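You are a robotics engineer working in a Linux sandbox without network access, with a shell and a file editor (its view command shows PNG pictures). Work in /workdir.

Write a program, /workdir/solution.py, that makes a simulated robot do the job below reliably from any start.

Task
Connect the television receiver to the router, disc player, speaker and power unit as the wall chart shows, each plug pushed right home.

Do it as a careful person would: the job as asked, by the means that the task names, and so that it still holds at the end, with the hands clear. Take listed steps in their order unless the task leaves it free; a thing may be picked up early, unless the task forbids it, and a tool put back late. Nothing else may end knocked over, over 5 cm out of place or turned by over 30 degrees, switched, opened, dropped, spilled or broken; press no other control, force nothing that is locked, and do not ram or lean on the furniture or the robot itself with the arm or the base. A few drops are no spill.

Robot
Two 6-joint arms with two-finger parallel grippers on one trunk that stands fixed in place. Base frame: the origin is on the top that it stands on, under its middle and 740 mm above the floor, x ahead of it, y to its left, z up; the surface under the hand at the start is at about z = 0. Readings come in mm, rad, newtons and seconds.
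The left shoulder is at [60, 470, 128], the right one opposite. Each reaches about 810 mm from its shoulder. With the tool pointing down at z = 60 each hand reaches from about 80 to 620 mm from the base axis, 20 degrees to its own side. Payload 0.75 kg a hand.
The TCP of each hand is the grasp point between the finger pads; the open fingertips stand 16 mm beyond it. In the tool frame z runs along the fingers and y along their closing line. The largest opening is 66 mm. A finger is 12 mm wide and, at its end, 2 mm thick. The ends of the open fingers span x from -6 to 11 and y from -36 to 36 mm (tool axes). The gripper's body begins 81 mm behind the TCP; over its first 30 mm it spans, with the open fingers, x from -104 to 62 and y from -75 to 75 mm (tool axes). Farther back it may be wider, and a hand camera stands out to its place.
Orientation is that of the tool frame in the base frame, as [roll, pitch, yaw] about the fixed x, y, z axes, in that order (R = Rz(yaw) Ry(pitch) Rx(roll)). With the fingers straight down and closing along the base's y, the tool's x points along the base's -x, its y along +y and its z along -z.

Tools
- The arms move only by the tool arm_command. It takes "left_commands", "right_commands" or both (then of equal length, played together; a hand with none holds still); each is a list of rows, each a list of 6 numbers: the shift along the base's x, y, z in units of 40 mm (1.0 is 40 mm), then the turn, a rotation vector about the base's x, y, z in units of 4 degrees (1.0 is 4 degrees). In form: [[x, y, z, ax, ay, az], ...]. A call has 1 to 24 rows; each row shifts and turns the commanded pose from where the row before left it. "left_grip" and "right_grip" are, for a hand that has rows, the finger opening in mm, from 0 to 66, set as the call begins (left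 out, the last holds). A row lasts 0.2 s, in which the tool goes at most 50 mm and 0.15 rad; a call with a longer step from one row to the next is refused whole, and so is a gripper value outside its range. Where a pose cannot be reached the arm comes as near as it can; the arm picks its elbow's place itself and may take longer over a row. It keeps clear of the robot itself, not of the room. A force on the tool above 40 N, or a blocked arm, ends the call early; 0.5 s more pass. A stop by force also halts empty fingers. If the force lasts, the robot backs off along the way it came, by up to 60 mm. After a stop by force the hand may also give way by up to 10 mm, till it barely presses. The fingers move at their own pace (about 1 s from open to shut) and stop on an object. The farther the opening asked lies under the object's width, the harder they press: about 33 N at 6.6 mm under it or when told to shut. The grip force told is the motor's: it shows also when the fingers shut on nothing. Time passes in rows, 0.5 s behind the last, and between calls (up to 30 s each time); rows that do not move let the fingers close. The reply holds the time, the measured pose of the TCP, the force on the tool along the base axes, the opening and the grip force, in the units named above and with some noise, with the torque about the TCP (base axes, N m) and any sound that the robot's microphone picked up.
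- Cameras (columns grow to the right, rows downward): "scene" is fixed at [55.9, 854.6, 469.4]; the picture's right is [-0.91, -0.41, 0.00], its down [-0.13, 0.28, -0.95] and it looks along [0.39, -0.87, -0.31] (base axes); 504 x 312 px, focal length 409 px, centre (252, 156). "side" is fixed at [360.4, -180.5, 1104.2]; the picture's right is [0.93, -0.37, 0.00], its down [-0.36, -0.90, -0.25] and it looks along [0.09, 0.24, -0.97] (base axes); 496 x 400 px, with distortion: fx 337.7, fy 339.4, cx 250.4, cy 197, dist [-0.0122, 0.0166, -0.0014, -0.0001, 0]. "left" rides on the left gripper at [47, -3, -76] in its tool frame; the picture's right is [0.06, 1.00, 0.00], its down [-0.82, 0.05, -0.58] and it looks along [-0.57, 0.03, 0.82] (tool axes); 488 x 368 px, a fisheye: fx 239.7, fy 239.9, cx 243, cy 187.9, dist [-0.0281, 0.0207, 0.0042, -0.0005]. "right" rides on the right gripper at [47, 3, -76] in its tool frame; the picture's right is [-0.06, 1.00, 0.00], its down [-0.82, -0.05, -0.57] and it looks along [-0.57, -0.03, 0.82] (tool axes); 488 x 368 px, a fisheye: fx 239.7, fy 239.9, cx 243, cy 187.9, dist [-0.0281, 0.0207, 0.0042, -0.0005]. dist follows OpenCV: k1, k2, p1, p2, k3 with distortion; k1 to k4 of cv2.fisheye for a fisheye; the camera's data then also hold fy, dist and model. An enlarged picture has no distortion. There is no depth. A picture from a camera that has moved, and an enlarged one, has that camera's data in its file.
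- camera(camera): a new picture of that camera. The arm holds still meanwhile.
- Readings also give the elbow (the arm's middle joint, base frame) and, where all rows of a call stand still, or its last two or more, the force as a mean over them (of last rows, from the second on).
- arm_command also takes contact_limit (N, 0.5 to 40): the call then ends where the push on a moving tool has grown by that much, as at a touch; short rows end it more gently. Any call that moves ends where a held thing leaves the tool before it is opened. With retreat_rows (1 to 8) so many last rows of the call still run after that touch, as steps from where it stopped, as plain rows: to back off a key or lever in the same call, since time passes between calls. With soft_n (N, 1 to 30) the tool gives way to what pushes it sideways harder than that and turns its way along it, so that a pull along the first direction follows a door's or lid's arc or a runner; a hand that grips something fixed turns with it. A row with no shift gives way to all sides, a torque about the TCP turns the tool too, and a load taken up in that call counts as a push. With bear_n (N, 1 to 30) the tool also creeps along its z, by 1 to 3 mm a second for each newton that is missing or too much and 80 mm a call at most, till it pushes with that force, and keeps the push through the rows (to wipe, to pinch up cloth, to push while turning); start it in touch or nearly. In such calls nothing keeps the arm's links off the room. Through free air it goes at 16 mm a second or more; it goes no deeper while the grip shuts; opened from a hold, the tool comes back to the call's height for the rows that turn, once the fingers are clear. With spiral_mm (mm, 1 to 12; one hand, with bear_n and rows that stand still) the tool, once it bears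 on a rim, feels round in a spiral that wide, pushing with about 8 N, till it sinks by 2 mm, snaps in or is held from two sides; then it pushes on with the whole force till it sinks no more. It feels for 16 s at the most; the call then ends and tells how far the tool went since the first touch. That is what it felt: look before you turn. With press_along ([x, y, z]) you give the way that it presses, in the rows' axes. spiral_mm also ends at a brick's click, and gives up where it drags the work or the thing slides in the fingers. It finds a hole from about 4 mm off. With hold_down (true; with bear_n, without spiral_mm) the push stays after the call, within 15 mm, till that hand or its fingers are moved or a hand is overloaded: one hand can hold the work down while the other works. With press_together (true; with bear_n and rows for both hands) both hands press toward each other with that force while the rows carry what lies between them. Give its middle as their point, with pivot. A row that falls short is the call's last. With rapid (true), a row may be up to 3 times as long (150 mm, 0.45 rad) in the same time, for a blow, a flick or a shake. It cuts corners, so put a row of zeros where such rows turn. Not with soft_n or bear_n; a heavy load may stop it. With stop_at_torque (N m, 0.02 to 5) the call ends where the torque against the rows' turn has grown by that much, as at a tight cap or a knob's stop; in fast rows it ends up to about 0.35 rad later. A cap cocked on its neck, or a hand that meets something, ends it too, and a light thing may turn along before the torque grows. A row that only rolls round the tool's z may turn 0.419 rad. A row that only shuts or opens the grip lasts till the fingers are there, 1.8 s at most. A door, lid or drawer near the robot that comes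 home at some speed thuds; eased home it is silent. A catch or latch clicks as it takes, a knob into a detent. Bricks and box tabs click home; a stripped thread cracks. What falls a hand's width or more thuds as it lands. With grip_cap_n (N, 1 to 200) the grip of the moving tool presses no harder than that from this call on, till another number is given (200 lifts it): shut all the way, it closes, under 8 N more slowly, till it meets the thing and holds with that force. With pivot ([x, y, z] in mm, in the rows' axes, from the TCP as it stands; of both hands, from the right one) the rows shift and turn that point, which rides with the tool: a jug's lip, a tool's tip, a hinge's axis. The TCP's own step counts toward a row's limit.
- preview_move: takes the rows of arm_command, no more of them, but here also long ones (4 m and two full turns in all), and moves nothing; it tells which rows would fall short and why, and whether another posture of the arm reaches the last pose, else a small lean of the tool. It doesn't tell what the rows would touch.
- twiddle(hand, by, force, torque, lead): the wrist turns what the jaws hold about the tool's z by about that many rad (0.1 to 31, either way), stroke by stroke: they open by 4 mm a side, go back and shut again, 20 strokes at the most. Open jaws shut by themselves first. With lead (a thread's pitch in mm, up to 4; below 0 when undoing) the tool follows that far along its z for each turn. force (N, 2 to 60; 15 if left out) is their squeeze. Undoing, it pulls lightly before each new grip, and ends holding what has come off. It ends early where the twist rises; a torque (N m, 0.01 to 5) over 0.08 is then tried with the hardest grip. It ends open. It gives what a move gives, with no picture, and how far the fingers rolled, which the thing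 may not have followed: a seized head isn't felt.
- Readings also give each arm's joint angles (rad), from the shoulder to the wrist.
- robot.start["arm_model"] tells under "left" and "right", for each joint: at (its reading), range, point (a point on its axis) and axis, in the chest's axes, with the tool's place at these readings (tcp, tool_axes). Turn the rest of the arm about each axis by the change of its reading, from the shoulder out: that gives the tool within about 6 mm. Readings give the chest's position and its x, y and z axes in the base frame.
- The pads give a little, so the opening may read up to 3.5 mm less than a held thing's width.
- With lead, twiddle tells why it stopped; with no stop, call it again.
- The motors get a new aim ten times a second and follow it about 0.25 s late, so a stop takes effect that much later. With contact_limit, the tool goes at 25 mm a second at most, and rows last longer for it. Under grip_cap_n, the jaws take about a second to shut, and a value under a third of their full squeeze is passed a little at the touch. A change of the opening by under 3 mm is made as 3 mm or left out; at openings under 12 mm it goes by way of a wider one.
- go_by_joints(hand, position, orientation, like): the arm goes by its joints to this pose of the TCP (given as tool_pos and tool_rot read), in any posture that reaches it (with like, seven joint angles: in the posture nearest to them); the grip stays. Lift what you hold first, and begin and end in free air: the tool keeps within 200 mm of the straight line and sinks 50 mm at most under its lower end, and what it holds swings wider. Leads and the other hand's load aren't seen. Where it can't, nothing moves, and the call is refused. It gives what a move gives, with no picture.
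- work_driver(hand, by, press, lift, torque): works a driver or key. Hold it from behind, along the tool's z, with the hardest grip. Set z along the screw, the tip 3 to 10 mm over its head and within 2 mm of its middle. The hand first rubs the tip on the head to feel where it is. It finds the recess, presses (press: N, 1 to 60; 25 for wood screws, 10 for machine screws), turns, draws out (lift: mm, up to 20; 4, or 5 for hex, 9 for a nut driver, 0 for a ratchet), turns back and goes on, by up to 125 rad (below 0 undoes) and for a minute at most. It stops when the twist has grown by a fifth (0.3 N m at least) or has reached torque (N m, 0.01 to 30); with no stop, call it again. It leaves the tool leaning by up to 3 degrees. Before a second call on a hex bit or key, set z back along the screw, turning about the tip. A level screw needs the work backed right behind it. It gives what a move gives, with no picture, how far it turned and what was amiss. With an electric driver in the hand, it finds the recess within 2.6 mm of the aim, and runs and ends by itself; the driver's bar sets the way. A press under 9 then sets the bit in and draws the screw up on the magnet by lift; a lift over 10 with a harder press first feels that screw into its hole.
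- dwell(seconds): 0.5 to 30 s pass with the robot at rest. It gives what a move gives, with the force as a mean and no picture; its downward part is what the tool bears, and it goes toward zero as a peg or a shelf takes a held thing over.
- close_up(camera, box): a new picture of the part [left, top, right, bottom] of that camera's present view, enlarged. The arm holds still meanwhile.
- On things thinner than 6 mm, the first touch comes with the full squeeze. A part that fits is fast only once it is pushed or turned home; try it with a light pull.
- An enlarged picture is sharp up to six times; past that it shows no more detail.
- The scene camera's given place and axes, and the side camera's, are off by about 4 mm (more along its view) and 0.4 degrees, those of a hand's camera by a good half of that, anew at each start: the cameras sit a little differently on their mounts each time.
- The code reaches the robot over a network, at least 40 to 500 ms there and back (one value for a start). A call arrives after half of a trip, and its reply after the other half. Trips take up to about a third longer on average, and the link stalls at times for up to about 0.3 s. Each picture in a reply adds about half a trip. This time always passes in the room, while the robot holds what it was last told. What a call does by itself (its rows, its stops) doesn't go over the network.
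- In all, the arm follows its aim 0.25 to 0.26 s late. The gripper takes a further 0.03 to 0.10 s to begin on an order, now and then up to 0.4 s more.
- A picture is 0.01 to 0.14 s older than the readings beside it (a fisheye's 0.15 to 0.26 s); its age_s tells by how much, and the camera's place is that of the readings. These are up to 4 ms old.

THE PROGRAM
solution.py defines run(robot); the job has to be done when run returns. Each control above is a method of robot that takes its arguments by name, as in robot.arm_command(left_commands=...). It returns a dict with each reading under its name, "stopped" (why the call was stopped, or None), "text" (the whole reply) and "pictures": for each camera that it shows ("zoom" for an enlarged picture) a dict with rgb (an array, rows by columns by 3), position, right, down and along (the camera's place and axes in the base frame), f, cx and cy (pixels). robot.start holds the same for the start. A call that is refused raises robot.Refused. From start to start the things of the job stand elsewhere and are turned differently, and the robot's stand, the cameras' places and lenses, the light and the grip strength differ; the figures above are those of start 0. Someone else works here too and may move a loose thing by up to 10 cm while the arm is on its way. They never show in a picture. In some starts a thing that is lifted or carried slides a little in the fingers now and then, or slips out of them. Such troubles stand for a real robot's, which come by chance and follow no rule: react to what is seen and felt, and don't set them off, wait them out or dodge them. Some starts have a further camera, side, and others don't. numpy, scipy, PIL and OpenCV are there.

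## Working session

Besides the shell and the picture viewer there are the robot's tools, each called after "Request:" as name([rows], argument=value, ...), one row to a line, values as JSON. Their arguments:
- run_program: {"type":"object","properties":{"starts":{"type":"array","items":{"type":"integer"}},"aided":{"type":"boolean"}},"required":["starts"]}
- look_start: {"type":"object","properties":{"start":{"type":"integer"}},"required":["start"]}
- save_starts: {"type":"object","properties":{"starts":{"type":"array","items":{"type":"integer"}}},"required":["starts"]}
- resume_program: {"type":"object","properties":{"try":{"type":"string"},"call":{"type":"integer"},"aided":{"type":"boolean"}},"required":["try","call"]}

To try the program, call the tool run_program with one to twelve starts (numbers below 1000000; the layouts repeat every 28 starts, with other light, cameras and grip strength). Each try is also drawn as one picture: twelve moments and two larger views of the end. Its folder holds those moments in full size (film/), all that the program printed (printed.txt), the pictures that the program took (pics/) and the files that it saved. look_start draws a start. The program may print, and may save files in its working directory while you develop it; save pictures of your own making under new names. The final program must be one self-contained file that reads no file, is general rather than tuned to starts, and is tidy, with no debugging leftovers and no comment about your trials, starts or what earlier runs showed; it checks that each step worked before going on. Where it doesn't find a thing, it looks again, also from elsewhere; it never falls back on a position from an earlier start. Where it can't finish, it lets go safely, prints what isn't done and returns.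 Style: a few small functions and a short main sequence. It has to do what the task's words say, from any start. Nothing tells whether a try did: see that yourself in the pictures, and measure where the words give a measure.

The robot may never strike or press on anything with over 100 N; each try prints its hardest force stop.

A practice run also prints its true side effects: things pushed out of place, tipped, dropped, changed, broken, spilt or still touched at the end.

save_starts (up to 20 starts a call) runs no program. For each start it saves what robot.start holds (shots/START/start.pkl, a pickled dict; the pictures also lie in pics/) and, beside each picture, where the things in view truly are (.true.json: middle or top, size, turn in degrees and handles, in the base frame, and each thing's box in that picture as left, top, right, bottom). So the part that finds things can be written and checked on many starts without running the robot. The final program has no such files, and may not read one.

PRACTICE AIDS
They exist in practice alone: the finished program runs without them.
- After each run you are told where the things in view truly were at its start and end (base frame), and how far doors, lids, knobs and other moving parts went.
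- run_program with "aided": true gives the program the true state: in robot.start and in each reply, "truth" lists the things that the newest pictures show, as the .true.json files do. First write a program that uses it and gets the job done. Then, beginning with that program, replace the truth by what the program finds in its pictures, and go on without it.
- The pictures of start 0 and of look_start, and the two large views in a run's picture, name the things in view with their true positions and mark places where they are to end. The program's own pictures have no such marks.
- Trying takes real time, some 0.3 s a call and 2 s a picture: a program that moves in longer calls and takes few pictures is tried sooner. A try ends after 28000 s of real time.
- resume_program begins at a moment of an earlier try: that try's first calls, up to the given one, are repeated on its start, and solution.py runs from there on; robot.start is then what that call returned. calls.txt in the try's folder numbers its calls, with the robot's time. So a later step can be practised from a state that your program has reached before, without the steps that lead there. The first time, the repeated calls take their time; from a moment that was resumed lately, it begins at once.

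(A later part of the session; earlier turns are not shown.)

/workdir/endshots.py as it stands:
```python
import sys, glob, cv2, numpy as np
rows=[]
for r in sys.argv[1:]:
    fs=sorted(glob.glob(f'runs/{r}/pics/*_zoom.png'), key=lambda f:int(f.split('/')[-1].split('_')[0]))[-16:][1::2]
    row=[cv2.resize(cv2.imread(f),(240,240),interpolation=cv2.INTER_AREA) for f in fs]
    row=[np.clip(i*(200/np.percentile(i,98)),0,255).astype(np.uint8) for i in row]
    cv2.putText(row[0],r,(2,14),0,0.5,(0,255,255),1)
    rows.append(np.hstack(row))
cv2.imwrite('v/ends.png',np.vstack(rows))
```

View /workdir/v/ends.png

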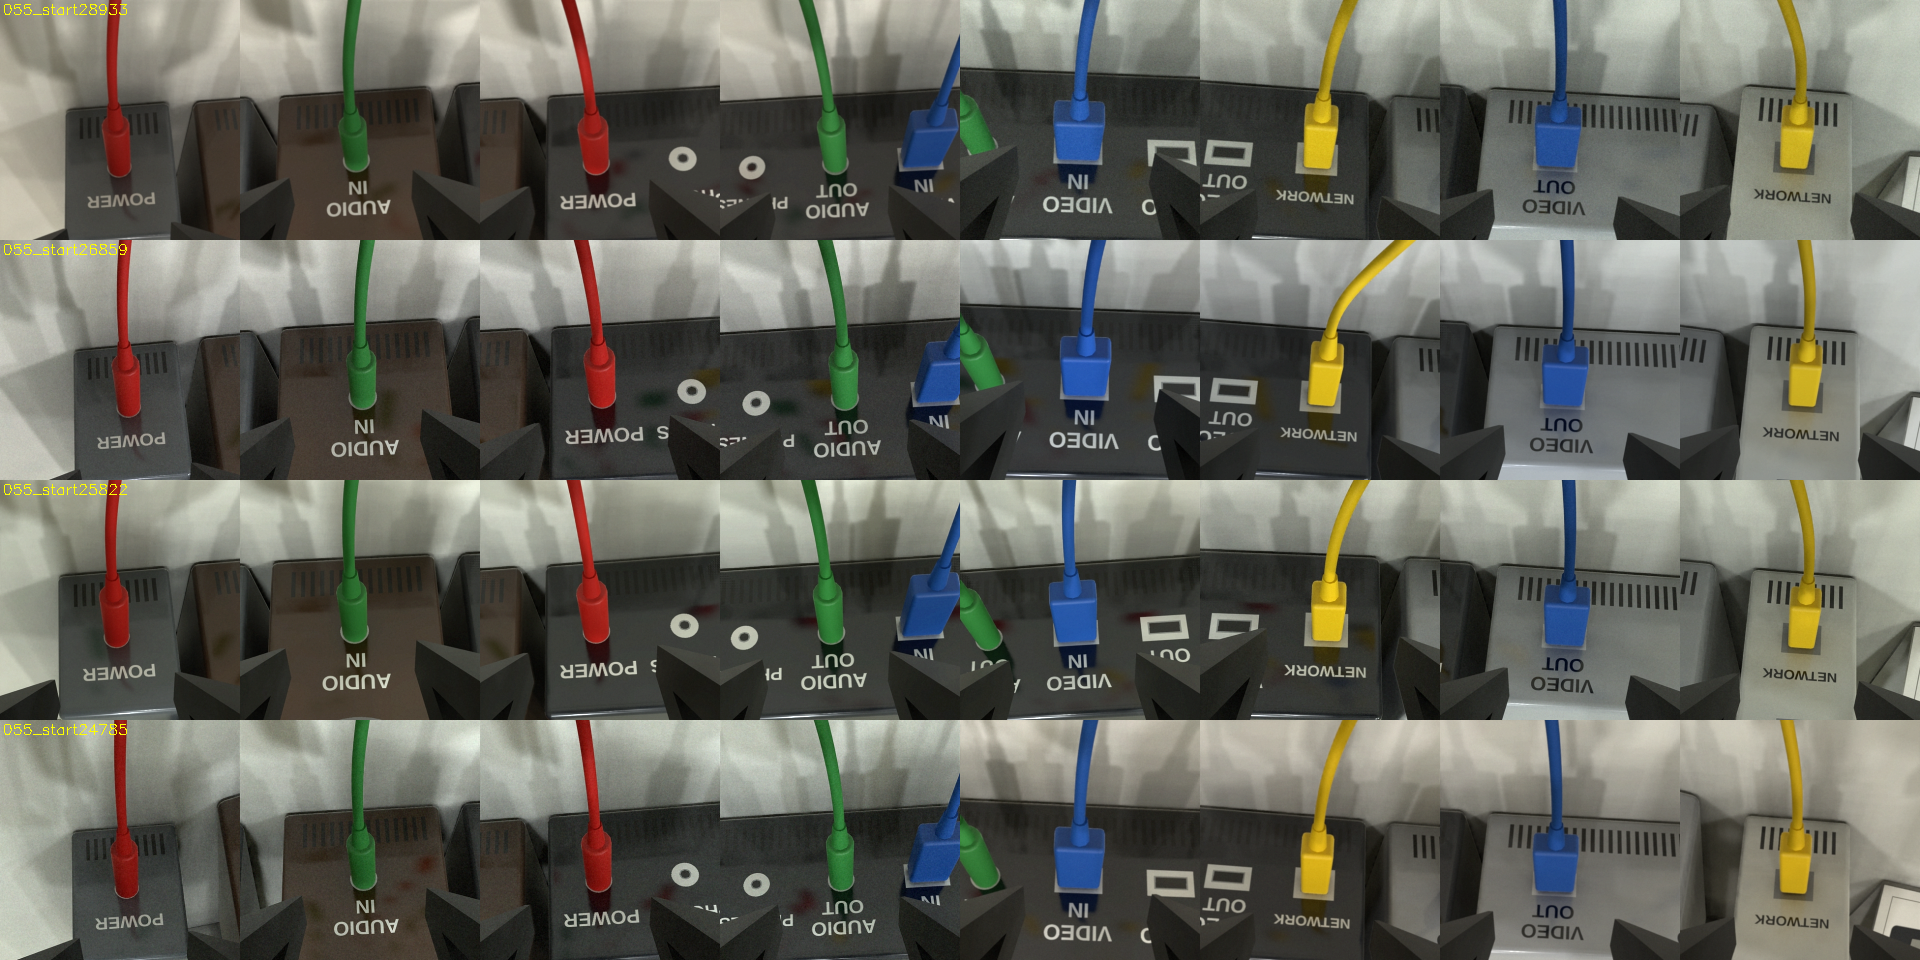

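Request:
run_program(starts=[29970,31007,32044,33081,34118,35155,36192,37229,38266], aided=false)

```text
start 29970: the program ran to its end; ended at 1041 s after 595 calls; force stops 0; side effects: none; picture: runs/056_start29970/film.png
truly, at the start (base frame, mm): network lead middle [305.0, 141.0, 3.0]; network plug middle [413.0, 206.0, 7.0], turned -82.0 degrees; network plug middle [427.0, 103.0, 7.0], turned -81.0 degrees; video lead middle [278.0, 286.0, 3.0]; video plug middle [382.0, 355.0, 6.0], turned -81.0 degrees; video plug middle [398.0, 252.0, 6.0], turned -81.0 degrees; audio lead middle [221.0, -59.0, 3.0]; audio plug middle [346.0, -40.0, 6.0], turned -106.0 degrees; audio plug middle [320.0, -138.0, 6.0], turned -105.0 degrees; power lead middle [245.0, 57.0, 4.0]; power plug middle [357.0, 119.0, 7.0], turned -80.0 degrees; power plug middle [361.0, 19.0, 7.0], turned -88.0 degrees; speaker middle [574.0, -192.0, 85.0], turned -90.0 degrees; receiver middle [574.0, 5.0, 45.0], turned -90.0 degrees; disc player middle [574.0, 238.0, 43.0], turned -90.0 degrees; power unit middle [561.0, -287.0, 45.0], turned -91.0 degrees
truly, at the end (base frame, mm): network lead middle [387.0, 240.0, 22.0]; network plug middle [484.0, 365.0, 45.0], turned -88.0 degrees; network plug middle [486.0, 119.0, 45.0], turned -91.0 degrees; video lead middle [377.0, 113.0, 22.0]; video plug middle [484.0, 197.0, 45.0], turned -90.0 degrees; video plug middle [484.0, 28.0, 45.0], turned -90.0 degrees; audio lead middle [377.0, -105.0, 23.0]; audio plug middle [486.0, -17.0, 45.0], turned -90.0 degrees; audio plug middle [487.0, -192.0, 45.0], turned -90.0 degrees; power lead middle [378.0, -198.0, 22.0]; power plug middle [484.0, -107.0, 45.0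], turned -90.0 degrees; power plug middle [484.0, -289.0, 45.0], turned -90.0 degrees; copper-ended battery middle [295.0, 475.0, 13.0], turned -90.0 degrees; copper-ended battery middle [340.0, 475.0, 13.0], turned -90.0 degrees; battery rest middle [355.0, 475.0, 9.0], turned -90.0 degrees; battery lid middle [405.0, 475.0, 18.0], turned -90.0 degrees

start 31007: the program ran to its end; ended at 1014 s after 570 calls; force stops 0; side effects: none; picture: runs/056_start31007/film.png
truly, at the start (base frame, mm): network lead middle [214.0, 60.0, 3.0]; network plug middle [340.0, 68.0, 7.0], turned -111.0 degrees; network plug middle [304.0, -29.0, 7.0], turned -111.0 degrees; video lead middle [215.0, 254.0, 3.0]; video plug middle [322.0, 320.0, 6.0], turned -83.0 degrees; video plug middle [334.0, 217.0, 6.0], turned -83.0 degrees; audio lead middle [322.0, -241.0, 3.0]; audio plug middle [411.0, -150.0, 6.0], turned -68.0 degrees; audio plug middle [449.0, -247.0, 6.0], turned -68.0 degrees; power lead middle [321.0, 18.0, 7.0]; power plug middle [424.0, 76.0, 7.0], turned -81.0 degrees; power plug middle [440.0, -27.0, 7.0], turned -81.0 degrees; speaker middle [574.0, -192.0, 85.0], turned -90.0 degrees; receiver middle [574.0, 5.0, 45.0], turned -90.0 degrees; power unit middle [574.0, -282.0, 45.0], turned -90.0 degrees; disc player middle [574.0, 238.0, 43.0], turned -90.0 degrees
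truly, at the end (base frame, mm): network lead middle [389.0, 242.0, 22.0]; network plug middle [485.0, 366.0, 45.0], turned -92.0 degrees; network plug middle [486.0, 118.0, 45.0], turned -90.0 degrees; video lead middle [377.0, 113.0, 22.0]; video plug middle [484.0, 197.0, 45.0], turned -90.0 degrees; video plug middle [484.0, 28.0, 45.0], turned -90.0 degrees; audio lead middle [377.0, -104.0, 23.0]; audio plug middle [487.0, -17.0, 45.0], turned -90.0 degrees; audio plug middle [486.0, -192.0, 45.0], turned -90.0 degrees; power lead middle [380.0, -185.0, 22.0]; power plug middle [485.0, -107.0, 45.0], turned -90.0 degrees; power plug middle [485.0, -282.0, 45.0], turned -90.0 degrees; copper-ended battery middle [295.0, 475.0, 13.0], turned -90.0 degrees; copper-ended battery middle [340.0, 475.0, 13.0], turned -90.0 degrees; battery rest middle [355.0, 475.0, 9.0], turned -90.0 degrees; battery lid middle [405.0, 475.0, 18.0], turned -90.0 degrees

start 32044: the program ran to its end; ended at 989 s after 566 calls; force stops 0; side effects: none; picture: runs/056_start32044/film.png
truly, at the start (base frame, mm): network lead middle [315.0, 115.0, 3.0]; network plug middle [445.0, 108.0, 7.0], turned -122.0 degrees; network plug middle [390.0, 20.0, 7.0], turned -122.0 degrees; video lead middle [207.0, 201.0, 3.0]; video plug middle [300.0, 285.0, 6.0], turned -72.0 degrees; video plug middle [331.0, 186.0, 6.0], turned -72.0 degrees; audio lead middle [312.0, -329.0, 3.0]; audio plug middle [424.0, -268.0, 6.0], turned -86.0 degrees; audio plug middle [432.0, -372.0, 6.0], turned -86.0 degrees; power lead middle [301.0, -38.0, 3.0]; power plug middle [427.0, -38.0, 7.0], turned -115.0 degrees; power plug middle [383.0, -132.0, 7.0], turned -115.0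 degrees; disc player middle [574.0, 188.0, 43.0], turned -90.0 degrees; speaker middle [574.0, -242.0, 85.0], turned -90.0 degrees; router middle [573.0, 324.0, 80.0], turned -87.0 degrees; receiver middle [574.0, -45.0, 45.0], turned -90.0 degrees
truly, at the end (base frame, mm): network lead middle [390.0, 187.0, 21.0]; network plug middle [485.0, 318.0, 44.0], turned -87.0 degrees; network plug middle [486.0, 68.0, 45.0], turned -90.0 degrees; video lead middle [376.0, 63.0, 22.0]; video plug middle [483.0, 147.0, 45.0], turned -89.0 degrees; video plug middle [484.0, -22.0, 44.0], turned -90.0 degrees; audio lead middle [377.0, -155.0, 23.0]; audio plug middle [487.0, -68.0, 45.0], turned -90.0 degrees; audio plug middle [487.0, -242.0, 45.0], turned -90.0 degrees; power lead middle [377.0, -244.0, 22.0]; power plug middle [484.0, -158.0, 45.0], turned -89.0 degrees; power plug middle [484.0, -332.0, 45.0], turned -90.0 degrees; copper-ended battery middle [295.0, 425.0, 13.0], turned -90.0 degrees; copper-ended battery middle [340.0, 425.0, 13.0], turned -90.0 degrees; battery rest middle [355.0, 425.0, 9.0], turned -90.0 degrees; battery lid middle [405.0, 425.0, 18.0], turned -90.0 degrees

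start 33081: the program ran to its end; ended at 912 s after 579 calls; force stops 0; side effects: none; picture: runs/056_start33081/film.png
truly, at the start (base frame, mm): network lead middle [251.0, -9.0, 3.0]; network plug middle [376.0, 13.0, 7.0], turned -104.0 degrees; network plug middle [351.0, -88.0, 7.0], turned -104.0 degrees; video lead middle [280.0, 303.0, 3.0]; video plug middle [403.0, 279.0, 6.0], turned -125.0 degrees; video plug middle [343.0, 194.0, 6.0], turned -125.0 degrees; audio lead middle [291.0, -353.0, 3.0]; audio plug middle [384.0, -265.0, 6.0], turned -71.0 degrees; audio plug middle [418.0, -363.0, 6.0], turned -71.0 degrees; power lead middle [246.0, -52.0, 4.0]; power plug middle [370.0, -36.0, 7.0], turned -108.0 degrees; power plug middle [339.0, -136.0, 7.0], turned -107.0 degrees; speaker middle [574.0, -242.0, 85.0], turned -90.0 degrees; disc player middle [574.0, 188.0, 43.0], turned -90.0 degrees; receiver middle [574.0, -45.0, 45.0], turned -90.0 degrees; router middle [574.0, 312.0, 80.0], turned -90.0 degrees
truly, at the end (base frame, mm): network lead middle [388.0, 190.0, 22.0]; network plug middle [486.0, 312.0, 45.0], turned -89.0 degrees; network plug middle [486.0, 68.0, 45.0], turned -91.0 degrees; video lead middle [377.0, 63.0, 22.0]; video plug middle [484.0, 148.0, 45.0], turned -90.0 degrees; video plug middle [484.0, -22.0, 45.0], turned -90.0 degrees; audio lead middle [377.0, -155.0, 23.0]; audio plug middle [486.0, -67.0, 45.0], turned -91.0 degrees; audio plug middle [487.0, -242.0, 45.0], turned -90.0 degrees; power lead middle [377.0, -245.0, 23.0]; power plug middle [484.0, -158.0, 45.0], turned -90.0 degrees; power plug middle [484.0, -337.0, 45.0], turned -92.0 degrees; copper-ended battery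 middle [295.0, 425.0, 13.0], turned -90.0 degrees; copper-ended battery middle [340.0, 425.0, 13.0], turned -90.0 degrees; battery rest middle [355.0, 425.0, 9.0], turned -90.0 degrees; battery lid middle [405.0, 425.0, 18.0], turned -90.0 degrees

start 34118: the program ran to its end; ended at 1143 s after 647 calls; force stops 0; side effects: none; picture: runs/056_start34118/film.png
truly, at the start (base frame, mm): network lead middle [271.0, 72.0, 4.0]; network plug middle [371.0, 153.0, 7.0], turned -72.0 degrees; network plug middle [394.0, 57.0, 7.0], turned -74.0 degrees; video lead middle [266.0, 327.0, 3.0]; video plug middle [385.0, 364.0, 6.0], turned -97.0 degrees; video plug middle [372.0, 261.0, 6.0], turned -97.0 degrees; audio lead middle [250.0, -188.0, 3.0]; audio plug middle [377.0, -186.0, 6.0], turned -113.0 degrees; audio plug middle [336.0, -282.0, 6.0], turned -113.0 degrees; power lead middle [264.0, -31.0, 4.0]; power plug middle [388.0, -7.0, 7.0], turned -104.0 degrees; power plug middle [363.0, -108.0, 7.0], turned -104.0 degrees; speaker middle [574.0, -192.0, 85.0], turned -90.0 degrees; receiver middle [574.0, 5.0, 45.0], turned -90.0 degrees; disc player middle [574.0, 238.0, 43.0], turned -90.0 degrees; power unit middle [563.0, -287.0, 45.0], turned -91.0 degrees
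truly, at the end (base frame, mm): network lead middle [388.0, 239.0, 22.0]; network plug middle [485.0, 362.0, 45.0], turned -90.0 degrees; network plug middle [486.0, 118.0, 45.0], turned -90.0 degrees; video lead middle [376.0, 114.0, 23.0]; video plug middle [484.0, 198.0, 45.0], turned -90.0 degrees; video plug middle [484.0, 28.0, 45.0], turned -90.0 degrees; audio lead middle [377.0, -105.0, 23.0]; audio plug middle [487.0, -17.0, 45.0], turned -90.0 degrees; audio plug middle [487.0, -192.0, 45.0], turned -90.0 degrees; power lead middle [400.0, -201.0, 29.0]; power plug middle [485.0, -108.0, 45.0], turned 91.0 degrees; power plug middle [484.0, -288.0, 45.0], turned 90.0 degrees; copper-ended battery middle [295.0, 475.0, 13.0], turned -90.0 degrees; copper-ended battery middle [340.0, 475.0, 13.0], turned -90.0 degrees; battery rest middle [355.0, 475.0, 9.0], turned -90.0 degrees; battery lid middle [405.0, 475.0, 18.0], turned -90.0 degrees
trouble: the right arm can't take up a lead at [473.  90.]

start 35155: the program ran to its end; ended at 900 s after 567 calls; force stops 0; side effects: none; picture: runs/056_start35155/film.png
truly, at the start (base frame, mm): network lead middle [246.0, 177.0, 3.0]; network plug middle [371.0, 181.0, 7.0], turned -111.0 degrees; network plug middle [334.0, 84.0, 7.0], turned -111.0 degrees; video lead middle [153.0, 200.0, 3.0]; video plug middle [272.0, 250.0, 6.0], turned -89.0 degrees; video plug middle [262.0, 145.0, 6.0], turned -91.0 degrees; audio lead middle [242.0, -164.0, 3.0]; audio plug middle [365.0, -182.0, 6.0], turned -122.0 degrees; audio plug middle [314.0, -272.0, 6.0], turned -123.0 degrees; power lead middle [250.0, -38.0, 3.0]; power plug middle [361.0, 33.0, 7.0], turned -73.0 degrees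; power plug middle [363.0, -68.0, 7.0], turned -81.0 degrees; speaker middle [524.0, -192.0, 85.0], turned -90.0 degrees; receiver middle [524.0, 5.0, 45.0], turned -90.0 degrees; disc player middle [524.0, 238.0, 43.0], turned -90.0 degrees; router middle [507.0, 370.0, 80.0], turned -91.0 degrees
truly, at the end (base frame, mm): network lead middle [338.0, 241.0, 22.0]; network plug middle [435.0, 367.0, 45.0], turned -86.0 degrees; network plug middle [436.0, 119.0, 45.0], turned -93.0 degrees; video lead middle [327.0, 120.0, 22.0]; video plug middle [434.0, 197.0, 45.0], turned -90.0 degrees; video plug middle [434.0, 28.0, 45.0], turned -90.0 degrees; audio lead middle [327.0, -105.0, 24.0]; audio plug middle [437.0, -17.0, 45.0], turned -90.0 degrees; audio plug middle [436.0, -192.0, 45.0], turned -90.0 degrees; power lead middle [327.0, -192.0, 23.0]; power plug middle [434.0, -107.0, 45.0], turned -90.0 degrees; power plug middle [433.0, -281.0, 45.0], turned -90.0 degrees; copper-ended battery middle [290.0, 475.0, 13.0], turned -90.0 degrees; copper-ended battery middle [245.0, 475.0, 13.0], turned -90.0 degrees; battery lid middle [355.0, 475.0, 18.0], turned -90.0 degrees; battery rest middle [305.0, 475.0, 9.0], turned -90.0 degrees

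start 36192: the program ran to its end; ended at 1098 s after 566 calls; force stops 0; side effects: none; picture: runs/056_start36192/film.png
truly, at the start (base frame, mm): network lead middle [213.0, 115.0, 3.0]; network plug middle [333.0, 156.0, 7.0], turned -95.0 degrees; network plug middle [324.0, 53.0, 7.0], turned -95.0 degrees; video lead middle [171.0, 266.0, 3.0]; video plug middle [269.0, 344.0, 6.0], turned -76.0 degrees; video plug middle [294.0, 243.0, 6.0], turned -76.0 degrees; audio lead middle [227.0, -199.0, 3.0]; audio plug middle [345.0, -149.0, 6.0], turned -91.0 degrees; audio plug middle [343.0, -253.0, 6.0], turned -91.0 degrees; power lead middle [205.0, -53.0, 3.0]; power plug middle [311.0, 15.0, 7.0], turned -82.0 degrees; power plug middle [326.0, -88.0, 7.0], turned -82.0 degrees; speaker middle [524.0, -192.0, 85.0], turned -90.0 degrees; disc player middle [524.0, 238.0, 43.0], turned -90.0 degrees; receiver middle [524.0, 5.0, 45.0], turned -90.0 degrees; power unit middle [524.0, -282.0, 45.0], turned -90.0 degrees
truly, at the end (base frame, mm): network lead middle [336.0, 236.0, 22.0]; network plug middle [432.0, 367.0, 44.0], turned -80.0 degrees; network plug middle [436.0, 117.0, 45.0], turned -90.0 degrees; video lead middle [326.0, 113.0, 22.0]; video plug middle [434.0, 196.0, 45.0], turned -89.0 degrees; video plug middle [434.0, 28.0, 44.0], turned -90.0 degrees; audio lead middle [327.0, -105.0, 23.0]; audio plug middle [437.0, -18.0, 45.0], turned -90.0 degrees; audio plug middle [436.0, -192.0, 45.0], turned -90.0 degrees; power lead middle [327.0, -193.0, 22.0]; power plug middle [434.0, -108.0, 45.0], turned -89.0 degrees; power plug middle [435.0, -282.0, 45.0], turned -90.0 degrees; copper-ended battery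 middle [245.0, 475.0, 13.0], turned -90.0 degrees; copper-ended battery middle [290.0, 475.0, 13.0], turned -90.0 degrees; battery lid middle [355.0, 475.0, 18.0], turned -90.0 degrees; battery rest middle [305.0, 475.0, 9.0], turned -90.0 degrees

start 37229: the program ran to its end; ended at 1000 s after 588 calls; force stops 0; side effects: none; picture: runs/056_start37229/film.png
truly, at the start (base frame, mm): network lead middle [193.0, 57.0, 3.0]; network plug middle [303.0, 119.0, 7.0], turned -85.0 degrees; network plug middle [313.0, 16.0, 7.0], turned -85.0 degrees; video lead middle [194.0, 304.0, 3.0]; video plug middle [317.0, 278.0, 6.0], turned -127.0 degrees; video plug middle [254.0, 194.0, 6.0], turned -127.0 degrees; audio lead middle [265.0, -248.0, 3.0]; audio plug middle [377.0, -188.0, 6.0], turned -86.0 degrees; audio plug middle [385.0, -292.0, 6.0], turned -86.0 degrees; power lead middle [205.0, -72.0, 3.0]; power plug middle [318.0, -17.0, 7.0], turned -89.0 degrees; power plug middle [321.0, -122.0, 7.0], turned -89.0 degrees; speaker middle [524.0, -242.0, 85.0], turned -90.0 degrees; receiver middle [524.0, -45.0, 45.0], turned -90.0 degrees; power unit middle [524.0, -332.0, 45.0], turned -90.0 degrees; disc player middle [524.0, 188.0, 43.0], turned -90.0 degrees
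truly, at the end (base frame, mm): network lead middle [339.0, 192.0, 22.0]; network plug middle [436.0, 318.0, 45.0], turned -88.0 degrees; network plug middle [436.0, 68.0, 45.0], turned -91.0 degrees; video lead middle [326.0, 63.0, 23.0]; video plug middle [434.0, 148.0, 45.0], turned -89.0 degrees; video plug middle [434.0, -22.0, 45.0], turned -90.0 degrees; audio lead middle [327.0, -155.0, 23.0]; audio plug middle [437.0, -67.0, 45.0], turned -90.0 degrees; audio plug middle [435.0, -242.0, 45.0], turned -90.0 degrees; power lead middle [326.0, -245.0, 22.0]; power plug middle [434.0, -158.0, 45.0], turned -90.0 degrees; power plug middle [433.0, -335.0, 45.0], turned -90.0 degrees; copper-ended battery middle [290.0, 425.0, 13.0], turned -90.0 degrees; copper-ended battery middle [245.0, 425.0, 13.0], turned -90.0 degrees; battery lid middle [355.0, 425.0, 18.0], turned -90.0 degrees; battery rest middle [305.0, 425.0, 9.0], turned -90.0 degrees
trouble: the left arm can't take up a lead at [129. 333.]

start 38266: the program ran to its end; ended at 872 s after 543 calls; force stops 0; side effects: none; picture: runs/056_start38266/film.png
truly, at the start (base frame, mm): network lead middle [211.0, 58.0, 3.0]; network plug middle [336.0, 81.0, 7.0], turned -104.0 degrees; network plug middle [311.0, -20.0, 7.0], turned -104.0 degrees; video lead middle [320.0, 361.0, 3.0]; video plug middle [441.0, 394.0, 6.0], turned -99.0 degrees; video plug middle [424.0, 292.0, 6.0], turned -99.0 degrees; audio lead middle [241.0, -201.0, 3.0]; audio plug middle [366.0, -171.0, 6.0], turned -95.0 degrees; audio plug middle [347.0, -270.0, 6.0], turned -100.0 degrees; power lead middle [310.0, -193.0, 4.0]; power plug middle [377.0, -87.0, 7.0], turned -57.0 degrees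; power plug middle [434.0, -173.0, 7.0], turned -59.0 degrees; speaker middle [574.0, -192.0, 85.0], turned -90.0 degrees; receiver middle [574.0, 5.0, 45.0], turned -90.0 degrees; disc player middle [574.0, 238.0, 43.0], turned -90.0 degrees; power unit middle [574.0, -282.0, 45.0], turned -90.0 degrees
truly, at the end (base frame, mm): network lead middle [387.0, 240.0, 22.0]; network plug middle [485.0, 362.0, 45.0], turned -90.0 degrees; network plug middle [486.0, 119.0, 45.0], turned -92.0 degrees; video lead middle [377.0, 113.0, 22.0]; video plug middle [484.0, 197.0, 45.0], turned -90.0 degrees; video plug middle [484.0, 28.0, 45.0], turned -90.0 degrees; audio lead middle [377.0, -106.0, 23.0]; audio plug middle [487.0, -17.0, 45.0], turned -90.0 degrees; audio plug middle [487.0, -192.0, 45.0], turned -90.0 degrees; power lead middle [377.0, -194.0, 22.0]; power plug middle [485.0, -107.0, 45.0], turned -90.0 degrees; power plug middle [484.0, -282.0, 45.0], turned -90.0 degrees; copper-ended battery middle [295.0, 475.0, 13.0], turned -90.0 degrees; copper-ended battery middle [340.0, 475.0, 13.0], turned -90.0 degrees; battery rest middle [355.0, 475.0, 9.0], turned -90.0 degrees; battery lid middle [405.0, 475.0, 18.0], turned -90.0 degrees
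```

```bash
cd /workdir && python endshots.py 056_start34118 056_start36192 056_start35155 056_start37229; python - <<'EOF'
import glob,cv2,numpy as np
fs=sorted(glob.glob('/workdir/runs/056_start34118/pics/*.png'), key=lambda f:int(f.split('/')[-1].split('_')[0]))
fs=[f for f in fs if 'zoom' not in f and not f.split('/')[-1].startswith('000')][2:18]
ims=[]
for f in fs:
    i=cv2.imread(f); i=cv2.resize(i,(440,332)); cv2.putText(i,f.split('/')[-1],(2,14),0,0.5,(0,255,255),1); ims.append(i)
while len(ims)%4: ims.append(0*ims[0])
cv2.imwrite('/workdir/v/a.png',np.vstack([np.hstack(ims[k:k+4]) for k in range(0,len(ims),4)]))
EOF
```

```text
(no output)
```

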